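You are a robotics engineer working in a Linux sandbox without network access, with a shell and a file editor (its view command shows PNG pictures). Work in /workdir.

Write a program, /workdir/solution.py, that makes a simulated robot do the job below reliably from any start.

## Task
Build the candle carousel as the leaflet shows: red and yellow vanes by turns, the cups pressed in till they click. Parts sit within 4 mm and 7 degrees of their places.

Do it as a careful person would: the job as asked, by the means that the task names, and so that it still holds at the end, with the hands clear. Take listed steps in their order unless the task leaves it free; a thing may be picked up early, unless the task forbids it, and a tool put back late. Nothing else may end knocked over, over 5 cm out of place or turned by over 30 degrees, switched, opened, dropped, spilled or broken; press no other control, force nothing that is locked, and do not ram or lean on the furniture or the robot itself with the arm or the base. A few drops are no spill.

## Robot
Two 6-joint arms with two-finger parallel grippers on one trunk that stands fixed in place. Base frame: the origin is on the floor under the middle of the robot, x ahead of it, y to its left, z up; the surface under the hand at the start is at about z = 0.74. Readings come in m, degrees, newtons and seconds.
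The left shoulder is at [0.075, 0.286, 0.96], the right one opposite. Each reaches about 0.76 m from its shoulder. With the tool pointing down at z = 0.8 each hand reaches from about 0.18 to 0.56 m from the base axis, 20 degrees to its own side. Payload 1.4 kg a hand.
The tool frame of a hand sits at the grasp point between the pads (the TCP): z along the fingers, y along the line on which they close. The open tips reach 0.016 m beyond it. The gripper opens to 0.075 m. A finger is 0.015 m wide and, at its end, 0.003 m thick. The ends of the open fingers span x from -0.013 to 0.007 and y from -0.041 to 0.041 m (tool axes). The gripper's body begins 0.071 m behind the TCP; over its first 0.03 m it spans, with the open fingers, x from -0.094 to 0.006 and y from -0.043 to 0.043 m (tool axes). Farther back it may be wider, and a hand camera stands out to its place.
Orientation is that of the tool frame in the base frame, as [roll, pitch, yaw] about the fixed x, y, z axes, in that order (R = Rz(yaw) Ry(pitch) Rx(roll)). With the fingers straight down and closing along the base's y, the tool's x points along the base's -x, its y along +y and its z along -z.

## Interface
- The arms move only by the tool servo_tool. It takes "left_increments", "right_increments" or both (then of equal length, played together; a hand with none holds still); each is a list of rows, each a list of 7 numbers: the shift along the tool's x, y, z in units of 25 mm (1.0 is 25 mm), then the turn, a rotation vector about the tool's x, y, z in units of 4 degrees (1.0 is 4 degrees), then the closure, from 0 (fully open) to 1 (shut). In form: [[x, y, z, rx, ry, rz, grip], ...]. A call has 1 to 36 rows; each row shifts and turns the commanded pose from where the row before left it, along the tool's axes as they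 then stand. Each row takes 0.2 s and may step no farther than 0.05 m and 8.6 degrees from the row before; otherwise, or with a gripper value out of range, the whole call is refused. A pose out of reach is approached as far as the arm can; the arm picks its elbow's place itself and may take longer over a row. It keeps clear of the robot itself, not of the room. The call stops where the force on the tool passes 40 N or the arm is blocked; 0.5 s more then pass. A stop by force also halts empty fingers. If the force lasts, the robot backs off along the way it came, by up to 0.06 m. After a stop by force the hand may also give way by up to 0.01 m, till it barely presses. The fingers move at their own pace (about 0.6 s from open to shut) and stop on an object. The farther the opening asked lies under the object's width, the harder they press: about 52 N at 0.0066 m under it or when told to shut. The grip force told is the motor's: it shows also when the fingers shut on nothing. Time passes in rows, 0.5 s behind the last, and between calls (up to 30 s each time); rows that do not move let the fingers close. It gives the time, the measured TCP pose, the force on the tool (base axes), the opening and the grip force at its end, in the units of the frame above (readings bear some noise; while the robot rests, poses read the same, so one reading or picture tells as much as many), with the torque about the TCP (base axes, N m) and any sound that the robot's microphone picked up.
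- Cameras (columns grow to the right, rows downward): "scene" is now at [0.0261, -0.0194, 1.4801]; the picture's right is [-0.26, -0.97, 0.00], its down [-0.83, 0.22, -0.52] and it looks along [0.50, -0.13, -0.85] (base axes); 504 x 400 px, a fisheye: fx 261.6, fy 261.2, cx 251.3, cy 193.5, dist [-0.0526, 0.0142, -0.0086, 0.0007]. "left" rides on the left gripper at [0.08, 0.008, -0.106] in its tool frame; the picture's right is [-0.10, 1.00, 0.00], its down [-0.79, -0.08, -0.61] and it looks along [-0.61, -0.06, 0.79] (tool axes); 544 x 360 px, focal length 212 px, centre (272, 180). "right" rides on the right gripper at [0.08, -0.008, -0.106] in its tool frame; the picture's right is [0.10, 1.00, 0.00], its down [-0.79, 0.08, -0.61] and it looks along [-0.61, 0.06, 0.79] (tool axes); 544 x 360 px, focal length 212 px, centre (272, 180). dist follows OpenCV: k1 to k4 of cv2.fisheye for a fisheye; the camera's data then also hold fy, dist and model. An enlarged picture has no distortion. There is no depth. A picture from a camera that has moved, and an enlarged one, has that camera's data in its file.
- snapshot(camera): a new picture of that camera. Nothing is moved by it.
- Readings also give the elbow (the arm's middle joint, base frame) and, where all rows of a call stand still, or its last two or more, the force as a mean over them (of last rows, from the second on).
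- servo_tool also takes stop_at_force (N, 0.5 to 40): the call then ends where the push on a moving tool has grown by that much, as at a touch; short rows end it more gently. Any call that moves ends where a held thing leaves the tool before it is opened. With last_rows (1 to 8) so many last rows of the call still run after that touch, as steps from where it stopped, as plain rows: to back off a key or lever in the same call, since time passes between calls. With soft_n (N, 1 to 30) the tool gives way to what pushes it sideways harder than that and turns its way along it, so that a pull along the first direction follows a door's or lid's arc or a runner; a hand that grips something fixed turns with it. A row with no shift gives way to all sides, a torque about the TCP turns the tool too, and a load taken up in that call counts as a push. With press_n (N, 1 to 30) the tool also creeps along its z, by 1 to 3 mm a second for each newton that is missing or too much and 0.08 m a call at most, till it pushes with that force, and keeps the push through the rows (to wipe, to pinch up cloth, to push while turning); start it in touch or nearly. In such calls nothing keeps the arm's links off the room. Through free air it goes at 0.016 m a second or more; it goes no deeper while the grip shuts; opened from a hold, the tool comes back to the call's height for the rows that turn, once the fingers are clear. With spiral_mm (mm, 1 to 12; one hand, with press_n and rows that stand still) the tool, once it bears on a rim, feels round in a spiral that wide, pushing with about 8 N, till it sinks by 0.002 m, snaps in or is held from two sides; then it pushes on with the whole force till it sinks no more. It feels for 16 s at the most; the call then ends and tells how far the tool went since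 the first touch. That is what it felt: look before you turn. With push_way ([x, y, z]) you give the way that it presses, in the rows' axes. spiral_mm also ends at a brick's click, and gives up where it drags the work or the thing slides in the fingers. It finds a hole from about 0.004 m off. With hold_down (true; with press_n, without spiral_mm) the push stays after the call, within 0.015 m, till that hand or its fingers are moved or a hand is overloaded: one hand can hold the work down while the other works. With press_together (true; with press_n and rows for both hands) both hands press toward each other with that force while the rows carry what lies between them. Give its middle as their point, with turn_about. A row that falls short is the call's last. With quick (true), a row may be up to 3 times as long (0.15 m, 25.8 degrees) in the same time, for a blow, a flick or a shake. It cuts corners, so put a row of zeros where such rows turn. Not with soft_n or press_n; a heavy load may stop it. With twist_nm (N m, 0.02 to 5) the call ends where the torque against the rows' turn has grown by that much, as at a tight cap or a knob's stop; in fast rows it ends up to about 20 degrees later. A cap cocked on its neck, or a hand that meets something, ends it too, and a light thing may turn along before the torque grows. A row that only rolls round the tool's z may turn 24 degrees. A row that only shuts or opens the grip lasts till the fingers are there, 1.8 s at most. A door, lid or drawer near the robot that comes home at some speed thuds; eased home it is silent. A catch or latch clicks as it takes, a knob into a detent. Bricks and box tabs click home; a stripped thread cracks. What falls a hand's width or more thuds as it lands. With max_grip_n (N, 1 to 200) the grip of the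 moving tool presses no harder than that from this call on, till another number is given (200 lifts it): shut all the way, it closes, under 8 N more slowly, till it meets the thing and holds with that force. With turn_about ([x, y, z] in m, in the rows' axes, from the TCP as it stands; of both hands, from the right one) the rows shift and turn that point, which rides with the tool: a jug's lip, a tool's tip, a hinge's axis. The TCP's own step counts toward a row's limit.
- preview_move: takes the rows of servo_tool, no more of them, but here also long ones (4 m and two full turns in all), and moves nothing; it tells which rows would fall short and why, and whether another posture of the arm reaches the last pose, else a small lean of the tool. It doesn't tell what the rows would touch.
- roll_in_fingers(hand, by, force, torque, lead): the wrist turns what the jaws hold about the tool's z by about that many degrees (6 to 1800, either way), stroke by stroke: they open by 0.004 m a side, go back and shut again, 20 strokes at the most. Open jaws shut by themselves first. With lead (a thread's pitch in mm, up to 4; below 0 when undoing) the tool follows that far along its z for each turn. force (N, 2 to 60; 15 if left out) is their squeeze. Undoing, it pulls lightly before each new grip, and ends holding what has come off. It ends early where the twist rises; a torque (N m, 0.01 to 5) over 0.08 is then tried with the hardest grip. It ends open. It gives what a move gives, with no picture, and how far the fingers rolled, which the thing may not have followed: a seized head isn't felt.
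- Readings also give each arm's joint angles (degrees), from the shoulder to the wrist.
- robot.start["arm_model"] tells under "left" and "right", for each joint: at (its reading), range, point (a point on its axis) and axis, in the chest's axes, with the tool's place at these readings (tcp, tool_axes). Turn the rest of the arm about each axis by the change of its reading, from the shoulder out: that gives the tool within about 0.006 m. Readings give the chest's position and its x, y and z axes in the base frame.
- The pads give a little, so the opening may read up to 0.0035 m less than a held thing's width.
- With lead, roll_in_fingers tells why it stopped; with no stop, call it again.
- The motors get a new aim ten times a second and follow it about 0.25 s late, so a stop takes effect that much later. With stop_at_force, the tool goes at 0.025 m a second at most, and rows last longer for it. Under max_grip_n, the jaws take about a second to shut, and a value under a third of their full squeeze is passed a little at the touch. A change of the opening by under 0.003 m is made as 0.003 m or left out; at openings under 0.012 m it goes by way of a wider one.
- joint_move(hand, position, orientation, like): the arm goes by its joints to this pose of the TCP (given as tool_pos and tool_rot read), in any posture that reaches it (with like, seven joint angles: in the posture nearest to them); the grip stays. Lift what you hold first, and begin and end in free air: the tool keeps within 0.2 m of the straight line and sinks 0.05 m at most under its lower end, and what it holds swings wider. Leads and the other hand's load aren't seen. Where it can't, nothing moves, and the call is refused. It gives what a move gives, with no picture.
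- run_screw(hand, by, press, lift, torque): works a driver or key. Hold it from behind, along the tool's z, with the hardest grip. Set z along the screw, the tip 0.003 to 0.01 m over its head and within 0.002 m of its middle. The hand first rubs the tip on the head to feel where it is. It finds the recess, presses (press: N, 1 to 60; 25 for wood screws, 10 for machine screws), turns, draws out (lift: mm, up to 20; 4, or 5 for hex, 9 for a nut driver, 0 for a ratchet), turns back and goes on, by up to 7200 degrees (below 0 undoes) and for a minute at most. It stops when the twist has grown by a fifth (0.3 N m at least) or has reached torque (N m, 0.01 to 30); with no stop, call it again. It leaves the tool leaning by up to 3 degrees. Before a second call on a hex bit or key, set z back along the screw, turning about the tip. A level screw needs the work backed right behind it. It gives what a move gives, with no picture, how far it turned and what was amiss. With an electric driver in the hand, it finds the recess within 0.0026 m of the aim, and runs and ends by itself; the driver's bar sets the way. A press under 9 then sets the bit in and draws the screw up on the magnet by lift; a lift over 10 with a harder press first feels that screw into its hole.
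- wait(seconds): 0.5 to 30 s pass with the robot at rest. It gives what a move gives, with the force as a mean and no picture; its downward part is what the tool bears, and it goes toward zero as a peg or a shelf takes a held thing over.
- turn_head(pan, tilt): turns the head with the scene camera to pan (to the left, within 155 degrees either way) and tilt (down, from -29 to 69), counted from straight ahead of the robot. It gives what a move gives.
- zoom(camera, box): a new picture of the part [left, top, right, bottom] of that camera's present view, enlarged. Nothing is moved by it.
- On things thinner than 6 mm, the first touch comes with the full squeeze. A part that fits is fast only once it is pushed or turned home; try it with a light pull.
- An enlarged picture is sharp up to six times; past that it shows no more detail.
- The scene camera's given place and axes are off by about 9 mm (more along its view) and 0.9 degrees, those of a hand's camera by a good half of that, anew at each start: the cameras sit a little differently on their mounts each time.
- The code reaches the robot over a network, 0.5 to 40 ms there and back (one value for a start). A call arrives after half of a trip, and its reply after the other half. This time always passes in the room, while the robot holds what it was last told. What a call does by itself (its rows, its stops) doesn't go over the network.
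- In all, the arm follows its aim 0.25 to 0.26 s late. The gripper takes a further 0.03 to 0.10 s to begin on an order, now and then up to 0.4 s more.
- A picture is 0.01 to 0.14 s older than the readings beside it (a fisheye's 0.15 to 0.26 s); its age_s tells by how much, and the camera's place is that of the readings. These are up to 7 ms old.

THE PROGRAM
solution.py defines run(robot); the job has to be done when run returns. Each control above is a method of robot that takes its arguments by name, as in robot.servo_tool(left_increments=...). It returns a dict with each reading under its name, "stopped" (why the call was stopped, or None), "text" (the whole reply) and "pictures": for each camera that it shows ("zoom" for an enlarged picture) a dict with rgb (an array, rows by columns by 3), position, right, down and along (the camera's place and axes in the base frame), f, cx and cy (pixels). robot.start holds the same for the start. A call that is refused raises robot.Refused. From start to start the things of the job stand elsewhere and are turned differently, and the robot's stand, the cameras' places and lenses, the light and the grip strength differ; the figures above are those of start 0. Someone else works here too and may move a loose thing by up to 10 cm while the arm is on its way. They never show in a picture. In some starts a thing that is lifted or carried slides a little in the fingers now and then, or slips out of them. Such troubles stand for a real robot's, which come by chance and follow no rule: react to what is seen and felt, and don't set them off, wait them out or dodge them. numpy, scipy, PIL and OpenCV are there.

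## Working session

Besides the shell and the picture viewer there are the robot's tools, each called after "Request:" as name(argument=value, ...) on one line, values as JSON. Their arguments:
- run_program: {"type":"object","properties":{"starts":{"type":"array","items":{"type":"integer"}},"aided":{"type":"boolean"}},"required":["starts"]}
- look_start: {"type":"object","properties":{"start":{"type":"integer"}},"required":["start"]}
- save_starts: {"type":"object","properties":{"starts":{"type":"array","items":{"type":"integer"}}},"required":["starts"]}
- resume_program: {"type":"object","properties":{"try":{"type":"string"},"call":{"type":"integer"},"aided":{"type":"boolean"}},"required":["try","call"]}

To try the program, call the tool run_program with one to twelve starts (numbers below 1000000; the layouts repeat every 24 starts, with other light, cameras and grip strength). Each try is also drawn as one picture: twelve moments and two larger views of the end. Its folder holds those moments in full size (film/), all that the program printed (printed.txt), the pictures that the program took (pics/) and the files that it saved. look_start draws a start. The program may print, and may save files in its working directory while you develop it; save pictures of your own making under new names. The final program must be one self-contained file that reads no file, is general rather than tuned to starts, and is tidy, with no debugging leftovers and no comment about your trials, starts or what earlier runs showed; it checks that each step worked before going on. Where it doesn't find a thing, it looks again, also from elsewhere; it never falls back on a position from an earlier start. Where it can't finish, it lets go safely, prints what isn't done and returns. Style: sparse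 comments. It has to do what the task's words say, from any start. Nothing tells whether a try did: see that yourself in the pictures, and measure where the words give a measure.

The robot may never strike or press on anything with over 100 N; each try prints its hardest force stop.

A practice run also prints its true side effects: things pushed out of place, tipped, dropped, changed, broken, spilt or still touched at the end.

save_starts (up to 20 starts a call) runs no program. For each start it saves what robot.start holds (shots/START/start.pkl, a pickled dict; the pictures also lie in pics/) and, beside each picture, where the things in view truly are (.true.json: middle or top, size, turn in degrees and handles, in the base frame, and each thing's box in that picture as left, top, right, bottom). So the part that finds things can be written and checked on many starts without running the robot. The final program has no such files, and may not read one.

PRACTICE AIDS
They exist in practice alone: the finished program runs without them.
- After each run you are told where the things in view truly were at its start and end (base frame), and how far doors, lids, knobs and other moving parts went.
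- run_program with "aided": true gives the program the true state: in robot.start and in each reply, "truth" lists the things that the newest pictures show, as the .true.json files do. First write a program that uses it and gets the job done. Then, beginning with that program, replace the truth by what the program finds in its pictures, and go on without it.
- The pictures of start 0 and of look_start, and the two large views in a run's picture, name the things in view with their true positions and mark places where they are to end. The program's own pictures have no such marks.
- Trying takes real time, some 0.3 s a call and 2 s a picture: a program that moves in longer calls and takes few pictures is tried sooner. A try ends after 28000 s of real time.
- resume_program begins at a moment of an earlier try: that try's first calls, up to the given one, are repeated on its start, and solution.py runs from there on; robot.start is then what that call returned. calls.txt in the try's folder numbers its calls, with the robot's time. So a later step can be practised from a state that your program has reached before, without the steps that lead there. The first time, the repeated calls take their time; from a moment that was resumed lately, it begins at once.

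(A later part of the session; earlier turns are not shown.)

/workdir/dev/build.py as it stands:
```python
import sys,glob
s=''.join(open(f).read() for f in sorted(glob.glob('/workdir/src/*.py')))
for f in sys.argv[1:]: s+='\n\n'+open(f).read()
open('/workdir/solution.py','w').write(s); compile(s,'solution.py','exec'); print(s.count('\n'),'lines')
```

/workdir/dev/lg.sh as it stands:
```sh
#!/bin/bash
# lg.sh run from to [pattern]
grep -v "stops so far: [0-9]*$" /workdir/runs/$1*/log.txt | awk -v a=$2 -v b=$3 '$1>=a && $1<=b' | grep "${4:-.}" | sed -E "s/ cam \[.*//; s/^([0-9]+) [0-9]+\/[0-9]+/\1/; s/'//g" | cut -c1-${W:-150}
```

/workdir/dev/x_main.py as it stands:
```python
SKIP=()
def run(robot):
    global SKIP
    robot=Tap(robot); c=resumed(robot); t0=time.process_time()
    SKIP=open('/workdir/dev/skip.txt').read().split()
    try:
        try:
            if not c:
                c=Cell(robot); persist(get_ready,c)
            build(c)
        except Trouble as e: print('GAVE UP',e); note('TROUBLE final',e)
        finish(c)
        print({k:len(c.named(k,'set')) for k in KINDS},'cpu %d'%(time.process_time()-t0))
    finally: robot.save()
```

```bash
cd /workdir; for s in 19 7 10 11; do echo == $s; W=140 dev/lg.sh 030_start$s 0 2000 "TROUBLE\|ROUTE cup\|TEXT\| bear \| rest "; done
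```

```text
== 19
109 bear 3 2.73 5.43 1.20 F [0.70 0.50 -0.20]
110 bear 6 0.33 -0.95 0.57 F [2.0 1.6 2.8]
124 ROUTE cup 1.21 loose left 0.51 [-0.8 4.4 35.8]  left 0.70 0 lean 30.11 30.00
137 ROUTE cup 0.56 held left 0.00 [-0.8 4.0 34.9]  left 0.56 0 lean 30.07 30.57
154 bear 15 0.61 -0.83 0.16 F [0.9 0.0 6.6]
155 TEXT servo_tool heard: snap
155 bear 20 1.03 -2.15 0.23 F [-2.1 0.6 4.2]
156 rest 0.29 -0.11 0.52 F [-2.7 -0.4 -1.2]
167 ROUTE cup 1.47 loose left 0.53 [-3.9 2.3 35.8]  left 0.94 0 lean 30.28 30.00
181 ROUTE cup 0.76 held left 0.00 [-3.2 1.3 36.0]  left 0.76 0 lean 29.69 30.58
222 bear 15 1.36 -1.38 0.49 F [0.9 -1.8 5.8]
223 bear 20 2.08 -1.60 0.58 F [-1.3 0.6 2.4]
224 TEXT servo_tool heard: snap
224 bear 25 1.02 -2.65 0.40 F [1.7 -2.5 2.5]
227 rest 0.50 -0.28 0.29 F [-0.7 -0.5 -1.8]
238 ROUTE cup 2.29 loose right 0.80 [-1.0 -5.7 34.9]  right 1.49 0 lean 40.16 40.00
256 ROUTE cup 1.29 held right 0.00 [-1.2 -6.2 37.1]  right 1.29 0 lean 39.73 39.61
286 bear 15 1.68 -3.92 0.83 F [-0.8 0.3 3.9]
287 bear 20 1.91 -3.70 0.92 F [-1.7 -1.2 2.9]
288 TEXT servo_tool heard: snap
288 bear 25 0.77 -4.32 1.03 F [2.3 0.6 5.7]
289 rest 0.61 -0.88 0.54 F [1.2 -0.4 -0.8]
== 7
110 bear 3 8.45 27.72 2.09 F [-1.4 -0.9 3.9]
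111 bear 6 2.43 17.74 0.65 F [1.7 1.7 2.2]
112 bear 10 2.59 7.61 0.35 F [0.7 2.6 3.1]
117 bear 3 1.36 0.54 0.42 F [0.7 1.1 1.0]
130 ROUTE cup 1.15 loose left 0.46 [-0.0 -4.5 35.8]  left 0.69 0 lean 29.95 30.00
144 ROUTE cup 0.61 held left 0.00 [0.1 -3.2 33.7]  left 0.61 0 lean 30.18 29.99
158 bear 15 0.61 -0.32 0.97 F [0.0 0.4 8.2]
159 TEXT servo_tool heard: snap
159 bear 20 0.20 -1.31 1.09 F [1.1 -0.5 6.0]
160 rest 0.89 -0.28 1.28 F [0.1 -0.8 -2.6]
171 ROUTE cup 1.23 loose left 0.51 [-0.8 -4.4 35.8]  left 0.72 0 lean 30.02 30.00
185 ROUTE cup 0.51 held left 0.00 [-0.7 -2.9 37.0]  left 0.51 0 lean 30.18 30.11
203 bear 15 1.03 -1.08 0.27 F [-0.9 1.0 6.2]
204 TEXT servo_tool heard: snap
204 bear 20 0.75 -1.77 0.46 F [1.4 -0.3 6.8]
205 rest 0.62 -0.54 0.63 F [-0.60 -0.10 0.20]
216 ROUTE cup 1.68 loose right 0.66 [-1.0 -5.7 34.9]  right 1.03 0 lean 40.05 40.00
232 ROUTE cup 0.83 held right 0.00 [-1.0 -5.0 35.3]  right 0.83 0 lean 38.72 39.73
249 bear 15 2.00 -0.45 1.16 F [0.7 -0.1 7.9]
250 TEXT servo_tool heard: snap
250 bear 20 1.93 -1.89 0.87 F [-2.7 -0.1 4.8]
251 rest 0.63 -0.32 0.44 F [-2.5 -0.5 -1.1]
== 10
73 TROUBLE the turntable isnt where it was
123 bear 3 4.82 7.18 0.95 F [1.6 1.0 -0.5]
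124 bear 6 1.48 1.60 0.18 F [1.7 1.6 2.1]
125 bear 10 1.13 -0.71 0.19 F [0.5 1.3 6.1]
139 ROUTE cup 1.14 loose left 0.45 [-2.3 -3.9 35.8]  left 0.70 0 lean 29.88 30.00
152 ROUTE cup 0.52 held left 0.00 [-0.5 -1.4 35.7]  left 0.52 0 lean 29.23 30.27
172 bear 15 1.05 -0.74 0.69 F [-1.3 1.0 8.0]
173 TEXT servo_tool heard: snap
173 bear 20 0.54 -1.67 0.86 F [-0.3 0.6 3.1]
175 rest 1.38 0.61 1.04 F [0.20 0.00 0.70]
186 ROUTE cup 1.25 loose left 0.51 [-3.4 -2.9 35.8]  left 0.75 0 lean 30.15 30.00
202 ROUTE cup 0.56 held left 0.00 [-3.1 -2.9 36.1]  left 0.56 0 lean 29.98 30.49
224 bear 15 0.92 -0.95 0.18 F [1.1 -0.6 6.1]
225 TEXT servo_tool heard: snap
225 bear 20 1.33 -2.36 0.58 F [1.1 -1.1 7.1]
226 rest 1.22 -0.76 0.68 F [-0.30 0.60 0.60]
237 ROUTE cup 1.84 loose right 0.69 [-1.0 -5.7 34.9]  right 1.15 0 lean 40.08 40.00
251 ROUTE cup 0.97 held right 0.00 [-1.2 -6.6 35.0]  right 0.97 0 lean 39.88 39.57
270 bear 15 2.17 -0.78 0.46 F [-0.3 0.4 6.0]
271 TEXT servo_tool heard: snap
271 bear 20 1.48 -2.41 0.41 F [-2.0 -1.2 4.2]
272 rest 0.66 -0.34 0.70 F [-1.4 -0.7 -2.7]
== 11
108 bear 3 1.35 0.42 0.31 F [0.1 -0.2 1.9]
121 ROUTE cup 1.23 loose left 0.55 [0.0 4.5 35.8]  left 0.68 0 lean 30.01 30.00
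134 ROUTE cup 0.57 held left 0.00 [0.0 3.3 34.4]  left 0.57 0 lean 30.24 30.37
154 bear 15 0.81 -0.42 0.42 F [1.0 0.1 6.8]
155 bear 20 1.47 -0.94 0.62 F [-1.7 0.7 4.9]
156 TEXT servo_tool heard: snap
156 bear 25 0.76 -1.76 0.62 F [-0.8 -1.3 4.1]
158 rest 0.47 -0.07 0.63 F [0.3 0.0 -1.2]
169 ROUTE cup 1.31 loose left 0.57 [0.0 -4.5 35.8]  left 0.74 0 lean 30.06 30.00
183 ROUTE cup 0.59 held left 0.00 [0.2 -4.2 35.4]  left 0.59 0 lean 31.23 30.63
203 bear 15 0.98 -0.87 0.40 F [-0.8 1.4 7.1]
204 TEXT servo_tool heard: snap
204 bear 20 1.01 -1.57 0.35 F [0.4 -0.8 7.1]
205 rest 0.79 0.03 0.64 F [0.9 -0.6 -2.0]
216 ROUTE cup 2.77 loose left 1.12 [5.3 4.4 33.8]  left 1.64 0 lean 35.50 50.00
232 ROUTE cup 1.44 held left 0.00 [7.0 6.0 34.4]  left 1.44 0 lean 35.68 50.81
260 bear 15 1.98 -2.50 0.38 F [1.4 -1.4 4.8]
261 TEXT servo_tool heard: snap
261 bear 20 1.69 -3.82 0.69 F [2.6 -1.8 6.1]
262 rest 0.51 -1.18 0.82 F [-1.9 1.7 -2.1]
```

```bash
cd /workdir && : > dev/skip.txt && python3 dev/build.py dev/rec.py dev/x_main.py; cp -r src dev/src_031
```

```text
3018 lines
```

Request:
run_program(starts=[67,42,29,30,32,26,27,34])

```text
start 67: the program ran to its end; ended at 2370 s after 1502 calls; force stops 6, the hardest at 40 N; side effects: none; picture: runs/031_start67/film.png
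truly, at the start (base frame, m): carousel base middle [0.541, -0.013, 0.789], turned -31.0 degrees; carousel turntable middle [0.372, -0.475, 0.836], turned 166.0 degrees; peg pumpkin middle [0.497, -0.528, 0.765], turned 36.0 degrees; slim candle middle [0.472, 0.371, 0.787], turned -89.0 degrees; peg pumpkin middle [0.325, -0.157, 0.765], turned 112.0 degrees; slim candle middle [0.474, 0.296, 0.787], turned -89.0 degrees; peg pumpkin middle [0.369, -0.363, 0.765], turned 66.0 degrees; slim candle middle [0.475, 0.221, 0.787], turned -89.0 degrees; fan hub middle [0.362, -0.233, 0.764], turned 8.0 degrees; red leaf vane middle [0.589, 0.452, 0.747], turned 3.0 degrees; yellow leaf vane middle [0.582, 0.223, 0.767], turned 2.0 degrees; red leaf vane middle [0.58, 0.298, 0.767], turned 2.0 degrees; yellow leaf vane middle [0.619, -0.225, 0.766], turned 0.0 degrees; red leaf vane middle [0.619, -0.3, 0.766], turned 0.0 degrees; yellow leaf vane middle [0.813, -0.343, 0.747], turned -141.0 degrees; candle cup middle [0.355, 0.396, 0.757], turned 77.0 degrees
truly, at the end (base frame, m): carousel base middle [0.541, -0.013, 0.789], turned -31.0 degrees; carousel turntable middle [0.541, -0.013, 0.862], turned -144.0 degrees; peg pumpkin middle [0.5, -0.018, 0.793], turned 83.0 degrees; slim candle middle [0.492, -0.096, 0.808], turned -101.0 degrees; peg pumpkin middle [0.557, 0.025, 0.793], turned 144.0 degrees; peg pumpkin middle [0.565, -0.046, 0.793], turned 118.0 degrees; slim candle middle [0.493, 0.071, 0.808], turned -100.0 degrees; fan hub middle [0.541, -0.013, 0.965], turned 160.0 degrees; red leaf vane middle [0.598, 0.034, 0.963], turned 40.0 degrees; yellow leaf vane middle [0.484, -0.06, 0.963], turned -140.0 degrees; red leaf vane middle [0.553, -0.086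, 0.963], turned -80.0 degrees; yellow leaf vane middle [0.61, -0.039, 0.963], turned -20.0 degrees; red leaf vane middle [0.472, 0.013, 0.963], turned 160.0 degrees; yellow leaf vane middle [0.811, -0.335, 0.748], turned -144.0 degrees; candle cup middle [0.492, -0.096, 0.766], turned 93.0 degrees; candle cup middle [0.493, 0.07, 0.766], turned -99.0 degrees
the right hand was stopped (it met something)
the right hand was stopped (it met something)
the right hand was stopped (stopped in row 8 (right hand): the force on the tool passed its limit at 40 N (the readings are from after the stop); the commanded pose is now the measured one)
the right hand was stopped (stopped in row 9 (right hand): the force on the tool passed its limit at 40 N (the readings are from after the stop); the commanded pose is now the measured one)
the right hand was stopped (it met something)
the right hand was stopped (it met something)
the right hand was stopped (it met something)
the right hand was stopped (it met something)
the right hand was stopped (it met something)
the right hand was stopped (stopped in row 9 (right hand): the force on the tool passed its limit at 40 N (the readings are from after the stop); the commanded pose is now the measured one)
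the right hand was stopped (stopped in row 8 (right hand): the force on the tool passed its limit at 40 N (the readings are from after the stop); the commanded pose is now the measured one)
the right hand was stopped (it met something)
the right hand was stopped (it met something)
the right hand was stopped (it met something)
the right hand was stopped (it met something)
the right hand was stopped (it met something)
the right hand was stopped (stopped in row 7 (right hand): the force on the tool passed its limit at 40 N (the readings are from after the stop); the commanded pose is now the measured one)
the right hand was stopped (it met something)
the right hand was stopped (it met something)
the right hand was stopped (it met something)
{'turntable': 1, 'pumpkin': 3, 'cup': 3, 'candle': 3, 'hub': 1, 'red vane': 3, 'yellow vane': 2} cpu 351

start 42: the program ran to its end; ended at 1949 s after 1140 calls; force stops 0; side effects: none; picture: runs/031_start42/film.png
truly, at the start (base frame, m): carousel base middle [0.493, -0.029, 0.789], turned -83.0 degrees; carousel turntable middle [0.32, -0.362, 0.836], turned -103.0 degrees; peg pumpkin middle [0.463, -0.483, 0.765], turned 17.0 degrees; slim candle middle [0.414, 0.345, 0.787], turned -97.0 degrees; peg pumpkin middle [0.287, -0.244, 0.765], turned -20.0 degrees; slim candle middle [0.405, 0.27, 0.787], turned -97.0 degrees; peg pumpkin middle [0.287, -0.496, 0.765], turned 33.0 degrees; slim candle middle [0.396, 0.196, 0.787], turned -97.0 degrees; fan hub middle [0.296, -0.156, 0.764], turned -133.0 degrees; red leaf vane middle [0.562, 0.439, 0.747], turned 25.0 degrees; yellow leaf vane middle [0.501, 0.183, 0.767], turned -7.0 degrees; red leaf vane middle [0.511, 0.257, 0.767], turned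 -7.0 degrees; yellow leaf vane middle [0.746, -0.144, 0.747], turned 54.0 degrees; red leaf vane middle [0.557, -0.308, 0.766], turned 6.0 degrees; yellow leaf vane middle [0.573, -0.462, 0.747], turned 114.0 degrees; candle cup middle [0.36, 0.444, 0.757], turned -152.0 degrees
truly, at the end (base frame, m): carousel base middle [0.493, -0.029, 0.789], turned -83.0 degrees; carousel turntable middle [0.493, -0.029, 0.862], turned -52.0 degrees; peg pumpkin middle [0.5, -0.07, 0.793], turned -176.0 degrees; slim candle middle [0.55, -0.106, 0.808], turned -45.0 degrees; peg pumpkin middle [0.525, -0.004, 0.793], turned -6.0 degrees; slim candle middle [0.397, -0.04, 0.808], turned 118.0 degrees; peg pumpkin middle [0.455, -0.014, 0.793], turned 156.0 degrees; slim candle middle [0.531, 0.06, 0.808], turned 156.0 degrees; fan hub middle [0.493, -0.029, 0.965], turned -100.0 degrees; red leaf vane middle [0.55, -0.077, 0.963], turned -40.0 degrees; yellow leaf vane middle [0.437, 0.019, 0.963], turned 140.0 degrees; red leaf vane middle [0.424, -0.054, 0.963], turned -160.0 degrees; yellow leaf vane middle [0.481, -0.102, 0.963], turned -100.0 degrees; red leaf vane middle [0.507, 0.044, 0.963], turned 80.0 degrees; yellow leaf vane middle [0.563, -0.004, 0.963], turned 20.0 degrees; candle cup middle [0.531, 0.059, 0.766], turned 32.0 degrees
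{'turntable': 1, 'pumpkin': 3, 'cup': 3, 'candle': 3, 'hub': 1, 'red vane': 3, 'yellow vane': 3} cpu 370

start 29: the program ran to its end; ended at 1852 s after 1140 calls; force stops 0; side effects: none; picture: runs/031_start29/film.png
truly, at the start (base frame, m): carousel base middle [0.476, 0.101, 0.789], turned -100.0 degrees; carousel turntable middle [0.373, -0.263, 0.836], turned 179.0 degrees; peg pumpkin middle [0.43, -0.123, 0.765], turned -108.0 degrees; slim candle middle [0.504, 0.469, 0.787], turned -104.0 degrees; peg pumpkin middle [0.766, -0.205, 0.765], turned 143.0 degrees; slim candle middle [0.486, 0.396, 0.787], turned -104.0 degrees; peg pumpkin middle [0.466, -0.364, 0.765], turned 92.0 degrees; slim candle middle [0.468, 0.323, 0.787], turned -104.0 degrees; fan hub middle [0.352, -0.397, 0.764], turned 42.0 degrees; red leaf vane middle [0.624, 0.471, 0.757], turned -56.0 degrees; yellow leaf vane middle [0.572, 0.298, 0.767], turned -13.0 degrees; red leaf vane middle [0.59, 0.371, 0.767], turned -13.0 degrees; yellow leaf vane middle [0.697, 0.005, 0.748], turned 47.0 degrees; red leaf vane middle [0.619, -0.2, 0.766], turned 0.0 degrees; yellow leaf vane middle [0.681, -0.319, 0.747], turned 24.0 degrees; candle cup middle [0.4, 0.582, 0.757], turned 120.0 degrees
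truly, at the end (base frame, m): carousel base middle [0.476, 0.101, 0.789], turned -100.0 degrees; carousel turntable middle [0.476, 0.101, 0.862], turned -145.0 degrees; peg pumpkin middle [0.493, 0.138, 0.793], turned -135.0 degrees; slim candle middle [0.537, 0.175, 0.808], turned -119.0 degrees; peg pumpkin middle [0.5, 0.068, 0.793], turned -164.0 degrees; slim candle middle [0.381, 0.117, 0.808], turned -157.0 degrees; peg pumpkin middle [0.435, 0.098, 0.793], turned 163.0 degrees; slim candle middle [0.509, 0.011, 0.808], turned -60.0 degrees; fan hub middle [0.476, 0.101, 0.965], turned 147.0 degrees; red leaf vane middle [0.48, 0.175, 0.963], turned 86.0 degrees; yellow leaf vane middle [0.414, 0.142, 0.963], turned 147.0 degrees; red leaf vane middle [0.409, 0.068, 0.963], turned -153.0 degrees; yellow leaf vane middle [0.471, 0.027, 0.963], turned -94.0 degrees; red leaf vane middle [0.537, 0.061, 0.963], turned -34.0 degrees; yellow leaf vane middle [0.542, 0.134, 0.963], turned 27.0 degrees; candle cup middle [0.381, 0.117, 0.766], turned -39.0 degrees
{'turntable': 1, 'pumpkin': 3, 'cup': 3, 'candle': 3, 'hub': 1, 'red vane': 3, 'yellow vane': 3} cpu 290

start 30: the program ran to its end; ended at 3121 s after 1594 calls; force stops 0; side effects: none; picture: runs/031_start30/film.png
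truly, at the start (base frame, m): carousel base middle [0.494, -0.006, 0.789], turned -77.0 degrees; carousel turntable middle [0.406, -0.489, 0.836], turned -69.0 degrees; peg pumpkin middle [0.339, -0.309, 0.765], turned 18.0 degrees; slim candle middle [0.467, 0.344, 0.787], turned -87.0 degrees; peg pumpkin middle [0.403, -0.366, 0.765], turned 145.0 degrees; slim candle middle [0.47, 0.269, 0.787], turned -87.0 degrees; peg pumpkin middle [0.429, -0.245, 0.754], turned -108.0 degrees; slim candle middle [0.473, 0.194, 0.787], turned -87.0 degrees; fan hub middle [0.365, -0.21, 0.764], turned -83.0 degrees; red leaf vane middle [0.545, 0.464, 0.747], turned -11.0 degrees; yellow leaf vane middle [0.579, 0.198, 0.767], turned 3.0 degrees; red leaf vane middle [0.576, 0.273, 0.767], turned 3.0 degrees; yellow leaf vane middle [0.772, -0.174, 0.747], turned 26.0 degrees; red leaf vane middle [0.607, -0.296, 0.766], turned -6.0 degrees; yellow leaf vane middle [0.713, -0.336, 0.747], turned -64.0 degrees; candle cup middle [0.354, 0.432, 0.757], turned 133.0 degrees
truly, at the end (base frame, m): carousel base middle [0.494, -0.006, 0.789], turned -77.0 degrees; carousel turntable middle [0.494, -0.006, 0.862], turned -13.0 degrees; peg pumpkin middle [0.503, 0.033, 0.793], turned 39.0 degrees; slim candle middle [0.522, 0.085, 0.808], turned -38.0 degrees; peg pumpkin middle [0.455, -0.018, 0.793], turned 91.0 degrees; slim candle middle [0.4, -0.027, 0.808], turned -116.0 degrees; peg pumpkin middle [0.523, -0.034, 0.793], turned 150.0 degrees; slim candle middle [0.559, -0.077, 0.808], turned -121.0 degrees; fan hub middle [0.574, 0.035, 0.784], turned -174.0 degrees; red leaf vane middle [0.648, 0.043, 0.782], turned 6.0 degrees; yellow leaf vane middle [0.578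, 0.198, 0.767], turned 3.0 degrees; red leaf vane middle [0.34, -0.322, 0.747], turned -160.0 degrees; yellow leaf vane middle [0.772, -0.174, 0.747], turned 26.0 degrees; red leaf vane middle [0.338, 0.434, 0.748], turned 163.0 degrees; yellow leaf vane middle [0.338, 0.118, 0.747], turned -39.0 degrees; candle cup middle [0.523, 0.085, 0.766], turned 92.0 degrees
the right arm was stopped on its way (stopped in row 5 (right hand): the held thing left the tool; the commanded pose is now the measured one)
no hub is to be seen
no hub is to be seen
no hub is to be seen
no hub is to be seen
{'turntable': 1, 'pumpkin': 3, 'cup': 3, 'candle': 3, 'hub': 0, 'red vane': 0, 'yellow vane': 0} cpu 1030

start 32: the program ran to its end; ended at 1726 s after 1128 calls; force stops 0; side effects: none; picture: runs/031_start32/film.png
truly, at the start (base frame, m): carousel base middle [0.487, -0.004, 0.789], turned -88.0 degrees; carousel turntable middle [0.38, -0.453, 0.836], turned -12.0 degrees; peg pumpkin middle [0.505, -0.225, 0.775], turned -90.0 degrees; slim candle middle [0.514, 0.337, 0.787], turned -84.0 degrees; peg pumpkin middle [0.404, -0.2, 0.765], turned -163.0 degrees; peg pumpkin middle [0.539, -0.452, 0.765], turned 108.0 degrees; slim candle middle [0.529, 0.188, 0.787], turned -84.0 degrees; fan hub middle [0.308, -0.237, 0.764], turned -118.0 degrees; red leaf vane middle [0.529, 0.479, 0.747], turned 27.0 degrees; yellow leaf vane middle [0.635, 0.199, 0.767], turned 6.0 degrees; red leaf vane middle [0.627, 0.274, 0.767], turned 6.0 degrees; yellow leaf vane middle [0.701, -0.135, 0.747], turned 104.0 degrees; red leaf vane middle [0.724, -0.247, 0.747], turned 33.0 degrees; yellow leaf vane middle [0.756, -0.388, 0.748], turned -137.0 degrees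; candle cup middle [0.471, 0.383, 0.756], turned 62.0 degrees; candle cup middle [0.419, 0.309, 0.756], turned -36.0 degrees
truly, at the end (base frame, m): carousel base middle [0.487, -0.004, 0.789], turned -88.0 degrees; carousel turntable middle [0.487, -0.004, 0.862], turned 112.0 degrees; peg pumpkin middle [0.519, -0.03, 0.793], turned 41.0 degrees; slim candle middle [0.532, 0.081, 0.808], turned -67.0 degrees; peg pumpkin middle [0.493, 0.036, 0.793], turned -163.0 degrees; slim candle middle [0.391, -0.007, 0.808], turned -138.0 degrees; peg pumpkin middle [0.449, -0.019, 0.793], turned -157.0 degrees; slim candle middle [0.538, -0.086, 0.808], turned -107.0 degrees; fan hub middle [0.487, -0.004, 0.965], turned -60.0 degrees; red leaf vane middle [0.523, 0.06, 0.963], turned 60.0 degrees; yellow leaf vane middle [0.561, -0.003, 0.963], turned 0.0 degrees; red leaf vane middle [0.524, -0.068, 0.963], turned -60.0 degrees; yellow leaf vane middle [0.449, 0.06, 0.963], turned 120.0 degrees; red leaf vane middle [0.413, -0.005, 0.963], turned -180.0 degrees; yellow leaf vane middle [0.45, -0.069, 0.963], turned -120.0 degrees; candle cup middle [0.391, -0.007, 0.766], turned -105.0 degrees
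the fingers missed the yellow vane
{'turntable': 1, 'pumpkin': 3, 'cup': 3, 'candle': 3, 'hub': 1, 'red vane': 3, 'yellow vane': 3} cpu 219

start 26: the program ran to its end; ended at 1517 s after 946 calls; force stops 0; side effects: none; picture: runs/031_start26/film.png
truly, at the start (base frame, m): carousel base middle [0.454, 0.032, 0.789], turned -102.0 degrees; carousel turntable middle [0.303, -0.405, 0.836], turned 156.0 degrees; peg pumpkin middle [0.265, -0.103, 0.765], turned 81.0 degrees; slim candle middle [0.465, 0.422, 0.787], turned -101.0 degrees; peg pumpkin middle [0.428, -0.4, 0.765], turned -65.0 degrees; slim candle middle [0.451, 0.348, 0.787], turned -101.0 degrees; peg pumpkin middle [0.287, -0.172, 0.765], turned 149.0 degrees; slim candle middle [0.437, 0.275, 0.787], turned -101.0 degrees; fan hub middle [0.379, -0.198, 0.764], turned -104.0 degrees; red leaf vane middle [0.553, 0.494, 0.755], turned -113.0 degrees; yellow leaf vane middle [0.541, 0.255, 0.767], turned -10.0 degrees; red leaf vane middle [0.555, 0.328, 0.767], turned -10.0 degrees; yellow leaf vane middle [0.718, -0.095, 0.747], turned 27.0 degrees; red leaf vane middle [0.569, -0.25, 0.766], turned 0.0 degrees; yellow leaf vane middle [0.724, -0.316, 0.747], turned -48.0 degrees; candle cup middle [0.305, 0.403, 0.757], turned 1.0 degrees
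truly, at the end (base frame, m): carousel base middle [0.454, 0.032, 0.789], turned -102.0 degrees; carousel turntable middle [0.454, 0.032, 0.862], turned -53.0 degrees; peg pumpkin middle [0.416, 0.048, 0.793], turned 108.0 degrees; slim candle middle [0.518, 0.104, 0.808], turned -82.0 degrees; peg pumpkin middle [0.458, -0.009, 0.793], turned 96.0 degrees; slim candle middle [0.36, 0.052, 0.808], turned -153.0 degrees; slim candle middle [0.484, -0.059, 0.808], turned -43.0 degrees; fan hub middle [0.454, 0.032, 0.965], turned -125.0 degrees; red leaf vane middle [0.422, 0.099, 0.963], turned 115.0 degrees; yellow leaf vane middle [0.485, -0.035, 0.963], turned -65.0 degrees; red leaf vane middle [0.412, -0.029, 0.963], turned -125.0 degrees; yellow leaf vane middle [0.38, 0.039, 0.963], turned 175.0 degrees; red leaf vane middle [0.528, 0.026, 0.963], turned -5.0 degrees; yellow leaf vane middle [0.496, 0.093, 0.963], turned 55.0 degrees; candle cup middle [0.36, 0.052, 0.766], turned -47.0 degrees; candle cup middle [0.518, 0.103, 0.766], turned -100.0 degrees
{'turntable': 1, 'pumpkin': 3, 'cup': 3, 'candle': 3, 'hub': 1, 'red vane': 3, 'yellow vane': 3} cpu 211

start 27: the program ran to its end; ended at 1599 s after 999 calls; force stops 0; side effects: none; picture: runs/031_start27/film.png
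truly, at the start (base frame, m): carousel base middle [0.482, 0.086, 0.789], turned -59.0 degrees; carousel turntable middle [0.374, -0.323, 0.836], turned 85.0 degrees; peg pumpkin middle [0.718, -0.291, 0.765], turned 107.0 degrees; slim candle middle [0.452, 0.455, 0.787], turned -90.0 degrees; peg pumpkin middle [0.506, -0.361, 0.765], turned 105.0 degrees; slim candle middle [0.452, 0.38, 0.787], turned -90.0 degrees; peg pumpkin middle [0.397, -0.183, 0.765], turned -175.0 degrees; slim candle middle [0.452, 0.305, 0.787], turned -90.0 degrees; fan hub middle [0.319, -0.137, 0.764], turned 47.0 degrees; red leaf vane middle [0.505, 0.574, 0.747], turned 161.0 degrees; yellow leaf vane middle [0.558, 0.305, 0.767], turned 0.0 degrees; red leaf vane middle [0.558, 0.38, 0.767], turned 0.0 degrees; yellow leaf vane middle [0.619, -0.125, 0.766], turned 0.0 degrees; red leaf vane middle [0.619, -0.2, 0.766], turned 0.0 degrees; yellow leaf vane middle [0.638, -0.381, 0.747], turned 12.0 degrees; candle cup middle [0.328, 0.498, 0.757], turned -178.0 degrees
truly, at the end (base frame, m): carousel base middle [0.482, 0.086, 0.789], turned -59.0 degrees; carousel turntable middle [0.482, 0.086, 0.862], turned 40.0 degrees; peg pumpkin middle [0.468, 0.047, 0.793], turned 109.0 degrees; slim candle middle [0.4, 0.036, 0.808], turned -148.0 degrees; peg pumpkin middle [0.456, 0.117, 0.793], turned -30.0 degrees; slim candle middle [0.481, 0.182, 0.808], turned -107.0 degrees; peg pumpkin middle [0.523, 0.093, 0.793], turned -11.0 degrees; slim candle middle [0.567, 0.039, 0.808], turned -15.0 degrees; fan hub middle [0.482, 0.085, 0.965], turned -3.0 degrees; red leaf vane middle [0.523, 0.147, 0.963], turned 57.0 degrees; yellow leaf vane middle [0.556, 0.081, 0.963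], turned -4.0 degrees; red leaf vane middle [0.515, 0.019, 0.963], turned -63.0 degrees; yellow leaf vane middle [0.441, 0.024, 0.963], turned -123.0 degrees; red leaf vane middle [0.408, 0.09, 0.963], turned 177.0 degrees; yellow leaf vane middle [0.449, 0.152, 0.963], turned 117.0 degrees; candle cup middle [0.481, 0.182, 0.766], turned 40.0 degrees
{'turntable': 1, 'pumpkin': 3, 'cup': 3, 'candle': 3, 'hub': 1, 'red vane': 3, 'yellow vane': 3} cpu 197

start 34: the program ran to its end; ended at 1776 s after 1116 calls; force stops 0; side effects: none; picture: runs/031_start34/film.png
truly, at the start (base frame, m): carousel base middle [0.523, -0.007, 0.789], turned -71.0 degrees; carousel turntable middle [0.36, -0.475, 0.836], turned 83.0 degrees; peg pumpkin middle [0.366, -0.214, 0.765], turned -17.0 degrees; slim candle middle [0.469, 0.359, 0.787], turned -90.0 degrees; peg pumpkin middle [0.461, -0.21, 0.765], turned 54.0 degrees; slim candle middle [0.468, 0.284, 0.787], turned -90.0 degrees; peg pumpkin middle [0.322, -0.134, 0.765], turned -89.0 degrees; slim candle middle [0.468, 0.209, 0.787], turned -90.0 degrees; fan hub middle [0.351, -0.302, 0.764], turned -103.0 degrees; red leaf vane middle [0.555, 0.408, 0.751], turned 1.0 degrees; yellow leaf vane middle [0.574, 0.208, 0.767], turned 0.0 degrees; red leaf vane middle [0.575, 0.283, 0.767], turned 0.0 degrees; yellow leaf vane middle [0.696, -0.226, 0.748], turned 25.0 degrees; red leaf vane middle [0.619, -0.3, 0.766], turned 0.0 degrees; yellow leaf vane middle [0.631, -0.472, 0.748], turned -170.0 degrees; candle cup middle [0.471, 0.504, 0.757], turned 144.0 degrees
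truly, at the end (base frame, m): carousel base middle [0.522, -0.007, 0.789], turned -71.0 degrees; carousel turntable middle [0.523, -0.006, 0.862], turned -151.0 degrees; peg pumpkin middle [0.482, -0.006, 0.793], turned 65.0 degrees; slim candle middle [0.432, -0.039, 0.808], turned -130.0 degrees; peg pumpkin middle [0.543, -0.042, 0.793], turned 132.0 degrees; slim candle middle [0.595, -0.069, 0.808], turned -123.0 degrees; peg pumpkin middle [0.544, 0.029, 0.793], turned -67.0 degrees; slim candle middle [0.54, 0.088, 0.808], turned -169.0 degrees; fan hub middle [0.523, -0.007, 0.965], turned -41.0 degrees; red leaf vane middle [0.537, 0.066, 0.963], turned 79.0 degrees; yellow leaf vane middle [0.593, 0.017, 0.963], turned 19.0 degrees; red leaf vane middle [0.453, -0.031, 0.963], turned -161.0 degrees; yellow leaf vane middle [0.467, 0.042, 0.963], turned 139.0 degrees; red leaf vane middle [0.578, -0.055, 0.963], turned -41.0 degrees; yellow leaf vane middle [0.508, -0.079, 0.963], turned -101.0 degrees; candle cup middle [0.54, 0.088, 0.766], turned 3.0 degrees
{'turntable': 1, 'pumpkin': 3, 'cup': 3, 'candle': 3, 'hub': 1, 'red vane': 3, 'yellow vane': 3} cpu 254
```

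```bash
cd /workdir; n=$(grep -m1 FETCH runs/031_start67/log.txt | cut -d' ' -f1); W=200 dev/lg.sh 031_start67 $((n-2)) $((n+75)) | grep -v carousel
```

```text
1069 CHECKPOINT 1069 
1069 slew? [0.85 -0.32 0.76] -50.00 None 5 5
1069 slew? [0.85 -0.32 0.76] -80.00 None 5 5
1069 slew? [0.85 -0.32 0.76] -110.00 None 5 5
1069 slew? [0.85 -0.32 0.76] -140.00 None 5 5
1069 slew? [0.79 -0.37 0.75] -50.00 2.91 5 5.00
1069 slew? [0.79 -0.37 0.75] -80.00 2.77 5 5.00
1069 slew? [0.79 -0.37 0.75] -110.00 3.06 5 5.00
1069 slew? [0.79 -0.37 0.75] -140.00 None 5 5
1069 slew? [0.85 -0.32 0.76] 50.00 None 5 5
1069 slew? [0.85 -0.32 0.76] 80.00 None 5 5
1069 slew? [0.85 -0.32 0.76] 110.00 None 5 5
1069 slew? [0.85 -0.32 0.76] 140.00 None 5 5
1069 FETCH [0.82 -0.35 0.75] -142.03 [-0.11 0.01 0.00]
1071 closer yellow vane 0.80 [-8.6 -16.3 -2.8 0.6 1.1 1.0]
1080 TROUBLE the right hand was stopped (it met something)
1087 seated? yellow vane 0.09 189
1089 CHECKPOINT 1089 
1089 slew? [0.85 -0.32 0.76] -50.00 None 5 5
1089 slew? [0.85 -0.32 0.76] -80.00 None 5 5
1089 slew? [0.85 -0.32 0.76] -110.00 None 5 5
1089 slew? [0.85 -0.32 0.76] -140.00 None 5 5
1089 slew? [0.79 -0.37 0.75] -50.00 2.82 5 5.00
1089 slew? [0.79 -0.37 0.75] -80.00 2.68 5 5.00
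1089 slew? [0.79 -0.37 0.75] -110.00 3.04 5 5.00
1089 slew? [0.79 -0.37 0.75] -140.00 None 5 5
1089 slew? [0.85 -0.32 0.76] 50.00 None 5 5
1089 slew? [0.85 -0.32 0.76] 80.00 None 5 5
1089 slew? [0.85 -0.32 0.76] 110.00 None 5 5
1089 slew? [0.85 -0.32 0.76] 140.00 None 5 5
1089 FETCH [0.82 -0.35 0.75] -141.98 [-0.11 0.01 0.00]
1091 closer yellow vane 0.77 [-8.2 -14.0 -2.8 0.5 1.3 0.9]
1096 TEXT servo_tool stopped in row 3 (right hand): the force on the tool passed its limit at 40 N (the readings are from after the stop); the commanded pose is now the measured one
1096 TROUBLE the right hand was stopped (it met something)
1102 seated? yellow vane 0.08 189
1104 CHECKPOINT 1104 
1104 slew? [0.85 -0.32 0.76] -50.00 None 5 5
1104 slew? [0.85 -0.32 0.76] -80.00 None 5 5
1104 slew? [0.85 -0.32 0.76] -110.00 None 5 5
1104 slew? [0.85 -0.32 0.76] -140.00 None 5 5
1104 slew? [0.79 -0.37 0.75] -50.00 None 5 5
1104 slew? [0.79 -0.37 0.75] -80.00 None 5 5
1104 slew? [0.79 -0.37 0.75] -110.00 None 5 5
1104 slew? [0.79 -0.37 0.75] -140.00 None 5 5
1104 slew? [0.85 -0.32 0.76] 50.00 None 5 5
1104 slew? [0.85 -0.32 0.76] 80.00 None 5 5
1104 slew? [0.85 -0.32 0.76] 110.00 None 5 5
1104 slew? [0.85 -0.32 0.76] 140.00 None 5 5
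1104 FETCH [0.82 -0.35 0.75] -142.25 [-0.11 0.01 0.00]
1106 closer yellow vane 0.78 [-7.7 -14.1 -3.2 0.7 0.9 1.3]
1111 TEXT servo_tool stopped in row 8 (right hand): the force on the tool passed its limit at 40 N (the readings are from after the stop); the commanded pose is now the measured one
1111 TROUBLE the right hand was stopped (stopped in row 8 (right hand): the force on the tool passed its limit at 40 N (the readings are from after the stop); the commanded pose is now the measured on
1117 seated? yellow vane 0.09 189
1119 CHECKPOINT 1119 
1119 slew? [0.85 -0.32 0.76] -50.00 None 5 5
1119 slew? [0.85 -0.32 0.76] -80.00 None 5 5
1119 slew? [0.85 -0.32 0.76] -110.00 None 5 5
1119 slew? [0.85 -0.32 0.76] -140.00 None 5 5
1119 slew? [0.79 -0.37 0.75] -50.00 None 5 5
1119 slew? [0.79 -0.37 0.75] -80.00 None 5 5
1119 slew? [0.79 -0.37 0.75] -110.00 None 5 5
1119 slew? [0.79 -0.37 0.75] -140.00 None 5 5
1119 slew? [0.85 -0.32 0.76] 50.00 None 5 5
1119 slew? [0.85 -0.32 0.76] 80.00 None 5 5
1119 slew? [0.85 -0.32 0.76] 110.00 None 5 5
1119 slew? [0.85 -0.32 0.76] 140.00 None 5 5
1119 FETCH [0.82 -0.35 0.75] -142.30 [-0.11 0.01 0.00]
1121 closer yellow vane 0.78 [-8.1 -14.7 -2.9 0.8 1.1 1.3]
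1126 TEXT servo_tool stopped in row 9 (right hand): the force on the tool passed its limit at 40 N (the readings are from after the stop); the commanded pose is now the measured one
1126 TROUBLE the right hand was stopped (stopped in row 9 (right hand): the force on the tool passed its limit at 40 N (the readings are from after the stop); the commanded pose is now the measured on
1134 seated? yellow vane 0.09 189
1136 CHECKPOINT 1136 
1136 slew? [0.85 -0.32 0.76] -50.00 None 5 5
1136 slew? [0.85 -0.32 0.76] -80.00 None 5 5
1136 slew? [0.85 -0.32 0.76] -110.00 None 5 5
1136 slew? [0.85 -0.32 0.76] -140.00 None 5 5
1136 slew? [0.79 -0.37 0.75] -50.00 2.95 5 5.00
1136 slew? [0.79 -0.37 0.75] -80.00 2.81 5 5.00
1136 slew? [0.79 -0.37 0.75] -110.00 3.10 5 5.00
1136 slew? [0.79 -0.37 0.75] -140.00 None 5 5
1136 slew? [0.85 -0.32 0.76] 50.00 None 5 5
1136 slew? [0.85 -0.32 0.76] 80.00 None 5 5
1136 slew? [0.85 -0.32 0.76] 110.00 None 5 5
1136 slew? [0.85 -0.32 0.76] 140.00 None 5 5
1136 FETCH [0.82 -0.35 0.75] -142.09 [-0.11 0.01 0.00]
1138 closer yellow vane 0.78 [-9.2 -15.7 -3.8 0.6 1.1 1.1]
```

```bash
cd /workdir && W=170 dev/lg.sh 031_start30 560 2000 "TROUBLE\|ROUTE\|FETCH\|SLEW\|CRANK\|TEXT" | head -60
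```

```text
599 ROUTE hub 2.34 loose right 1.65 [-1.0 5.7 17.9]  right 0.69 0 lean 39.91 40.25
612 ROUTE hub 0.31 held right 0.00 [-0.9 4.2 18.0]  right 0.31 0 lean 40.74 40.70
645 ROUTE red vane 1.02 loose right 0.72 [53.6 -2.4 28.6]  right 0.30 0 lean 62.17 61.51
659 ROUTE red vane 0.24 held right 0.00 [55.1 -3.2 28.9]  right 0.24 0 lean 61.10 62.44
687 ROUTE red vane 2.66 loose left 0.77 [0.2 0.0 34.3] meet right 0.65 0 lean 40.87 79.02
700 ROUTE red vane 1.91 held left 0.00 [3.0 -0.2 35.5] meet right 0.65 0 lean 40.30 79.02
718 ROUTE red vane 0.59 held right 0.00 [56.3 -0.5 27.8]  right 0.59 0 lean 57.47 78.95
749 ROUTE red vane 3.20 loose left 1.33 [6.9 0.0 32.4]  left 1.87 -160 lean 38.78 40.32
749 CRANK -160 -80 -17 right 0.74 [0.52 -0.10 0.97] 31.52
767 ROUTE red vane 3.04 loose left 1.33 [6.9 0.0 32.4]  left 1.71 -80 lean 38.78 40.22
767 CRANK -80 -80 -12 left 0.79 [0.41 -0.04 0.97] 26.57
784 ROUTE red vane 2.55 loose left 1.33 [6.9 0.0 32.4]  left 1.23 0 lean 38.78 39.33
802 ROUTE red vane 0.93 held left 0.00 [8.1 0.1 31.0]  left 0.93 0 lean 39.47 39.40
876 TROUBLE no hub is to be seen
915 TROUBLE no hub is to be seen
952 TROUBLE no hub is to be seen
990 TROUBLE no hub is to be seen
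996 ROUTE red vane 22.33 loose left 0.83 [9.5 0.0 33.5] stop left 0.97 0 lean 29.04 56.53
1015 ROUTE red vane 21.86 held left 0.00 [9.0 -0.2 29.0] stop left 1.23 0 lean 29.34 55.42
1032 ROUTE red vane 22.41 loose right 0.91 [11.1 0.0 32.4] stop right 0.91 0 lean 39.21 63.17
1035 ROUTE red vane 22.48 loose right 0.91 [11.1 0.0 32.4] stop right 1.00 0 lean 36.63 63.17
1054 ROUTE red vane 21.70 held right 0.00 [11.9 -0.1 29.0] stop right 1.10 0 lean 35.60 62.27
1072 ROUTE red vane 22.64 loose right 1.03 [11.1 -0.0 32.4] stop right 0.91 0 lean 64.69 63.17
1086 ROUTE red vane 21.38 held right 0.00 [9.1 -0.2 31.5] stop right 0.77 0 lean 64.04 63.27
1103 ROUTE red vane 22.19 loose right 0.89 [4.0 0.0 35.0] stop right 0.79 0 lean 42.77 42.09
1117 ROUTE red vane 21.64 held right 0.00 [5.6 -0.3 31.8] stop right 0.91 0 lean 42.89 42.61
1134 ROUTE red vane 22.31 loose right 0.83 [5.9 0.0 34.8] stop right 0.86 0 lean 46.73 45.64
1147 ROUTE red vane 21.28 held right 0.00 [6.2 -0.3 33.5] stop right 0.72 0 lean 44.99 45.69
1164 ROUTE red vane 22.11 loose right 0.75 [2.1 -0.0 34.8] stop right 0.76 0 lean 40.15 40.32
1178 ROUTE red vane 21.09 held right 0.00 [2.6 -0.3 34.2] stop right 0.59 0 lean 40.27 41.78
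1195 ROUTE red vane 22.32 loose right 0.75 [2.1 -0.0 34.8] stop right 0.82 0 lean 39.99 40.32
1210 ROUTE red vane 21.33 held right 0.00 [2.9 -0.3 33.4] stop right 0.81 0 lean 40.26 41.34
1227 ROUTE red vane 22.28 loose right 0.89 [2.1 -0.0 34.8] stop right 0.85 0 lean 39.39 40.32
1240 ROUTE red vane 21.19 held right 0.00 [-0.1 -0.2 34.7] stop right 0.63 0 lean 38.74 41.15
1257 ROUTE red vane 22.13 loose right 0.85 [2.1 -0.0 34.8] stop right 0.77 0 lean 40.75 40.32
1287 ROUTE yellow vane 22.24 loose right 0.81 [2.1 0.0 34.8] stop right 0.79 0 lean 39.74 40.32
1303 ROUTE yellow vane 21.14 held right 0.00 [4.1 -0.2 35.8] stop right 0.56 0 lean 40.89 40.34
1320 ROUTE yellow vane 22.35 loose right 0.80 [2.1 -0.0 34.8] stop right 0.77 0 lean 40.45 40.32
1333 ROUTE yellow vane 21.62 held right 0.00 [0.7 0.0 36.4] stop right 0.93 0 lean 40.16 28.83
1350 ROUTE yellow vane 22.67 loose right 0.88 [-3.1 -0.0 32.4] stop right 0.86 0 lean 47.06 46.72
1364 ROUTE yellow vane 21.16 held right 0.00 [0.3 -0.4 34.3] stop right 0.61 0 lean 47.39 47.07
1381 ROUTE yellow vane 22.41 loose right 0.85 [-1.5 -0.0 33.5] stop right 0.82 0 lean 43.98 42.80
1394 ROUTE yellow vane 21.27 held right 0.00 [-2.0 0.1 33.1] stop right 0.61 0 lean 43.34 42.53
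1411 ROUTE yellow vane 22.23 loose right 0.84 [-1.5 -0.0 33.5] stop right 0.85 0 lean 43.78 42.80
1424 ROUTE yellow vane 21.40 held right 0.00 [-2.8 -0.1 31.2] stop right 0.71 0 lean 42.95 42.52
1441 ROUTE yellow vane 22.34 loose right 0.84 [-1.5 -0.0 33.5] stop right 0.82 0 lean 43.66 42.80
1454 ROUTE yellow vane 21.22 held right 0.00 [-1.9 0.1 32.2] stop right 0.65 0 lean 43.24 42.51
1471 ROUTE yellow vane 22.32 loose right 0.93 [2.1 -0.0 34.8] stop right 0.77 0 lean 41.32 40.32
1484 ROUTE yellow vane 21.17 held right 0.00 [0.8 -0.0 32.9] stop right 0.64 0 lean 41.20 40.14
1501 ROUTE yellow vane 22.32 loose right 0.80 [2.1 -0.0 34.8] stop right 0.79 0 lean 40.51 40.32
1514 ROUTE yellow vane 21.25 held right 0.00 [1.2 -0.2 34.6] stop right 0.60 0 lean 40.48 40.35
1531 ROUTE yellow vane 22.28 loose right 0.81 [2.1 0.0 34.8] stop right 0.77 0 lean 39.98 40.32
1547 ROUTE yellow vane 21.27 held right 0.00 [3.3 -0.1 35.3] stop right 0.55 0 lean 40.95 39.93
1564 ROUTE yellow vane 22.27 loose right 0.84 [4.0 -0.0 35.0] stop right 0.86 0 lean 42.01 42.09
1578 ROUTE yellow vane 21.53 held right 0.00 [6.5 -0.3 35.9] stop right 0.72 0 lean 41.91 42.02
```

```bash
cd /workdir && W=190 dev/lg.sh 031_start30 802 878 | head -70
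```

```text
802 CHECKPOINT 802 
802 ROUTE red vane 0.93 held left 0.00 [8.1 0.1 31.0]  left 0.93 0 lean 39.47 39.40
808 over True 0.54 29.38 0.51
812 observe [hub, red vane] [0.70 0.69] 0 0 [0.65 0.76 0.81 0.69] [163.0 142.0 183.0 201.0] [-0.08 0.13 -0.54 -0.02 -0.94 0.60] [2.0 -0.8 -1.0 -0.3 -0.0 0.1]
812 misfit 3.05 28.23 1.57
817 over True 0.31 18.74 0.36
819 observe [hub, red vane] [0.53 0.53] 12 0 [0.48 0.43 0.63 0.62] [200.0 91.0 189.0 207.0] [1.5 -0.4 10.1 -2.3 -3.5 0.4] [0.47 -0.72 0.03 0.10 0.29 0.64]
819 misfit 0.71 7.19 4.84
821 over True 0.37 17.07 0.02
822 enter 2.12 13.46 0.42 F [2.5 -1.7 0.5]
823 enter 2.28 10.62 0.63 F [2.8 -2.6 1.5]
824 down 4.61 7.29 1.87 F [1.0 -1.3 1.7]
825 bear 3 1.85 6.07 1.46 F [-0.9 1.9 0.7]
826 bear 6 1.18 5.35 1.25 F [0.4 -0.8 4.4]
827 bear 10 2.01 1.78 1.06 F [2.8 -1.4 7.0]
830 observe [hub, red vane] [0.37 0.53] 5 0 [0.13 0.21 0.59 0.64] [144.0 47.0 174.0 192.0] [5.5 -1.1 0.4 0.4 1.1 -1.4] [0.4 -1.3 -3.5 0.3 1.9 0.1]
830 misfit 2.18 2.22 1.92
840 doubtful hub 5
840 doubtful hub 36
840 carousel [0.77 0.49 0.75 0.67 0.61 0.76 0.86 0.64 0.58 0.61 0.77 0.03 0.08 0.02 0.13] [0.50 -0.01] [72.0, -160.4, -144.2]
840 gone hub 0.03
840 gone red vane 0.08
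840 gone red vane 0.02
840 gone red vane 0.13
840 seated? hub 0.10 182
844 CHECKPOINT 844 
876 TROUBLE no hub is to be seen
```

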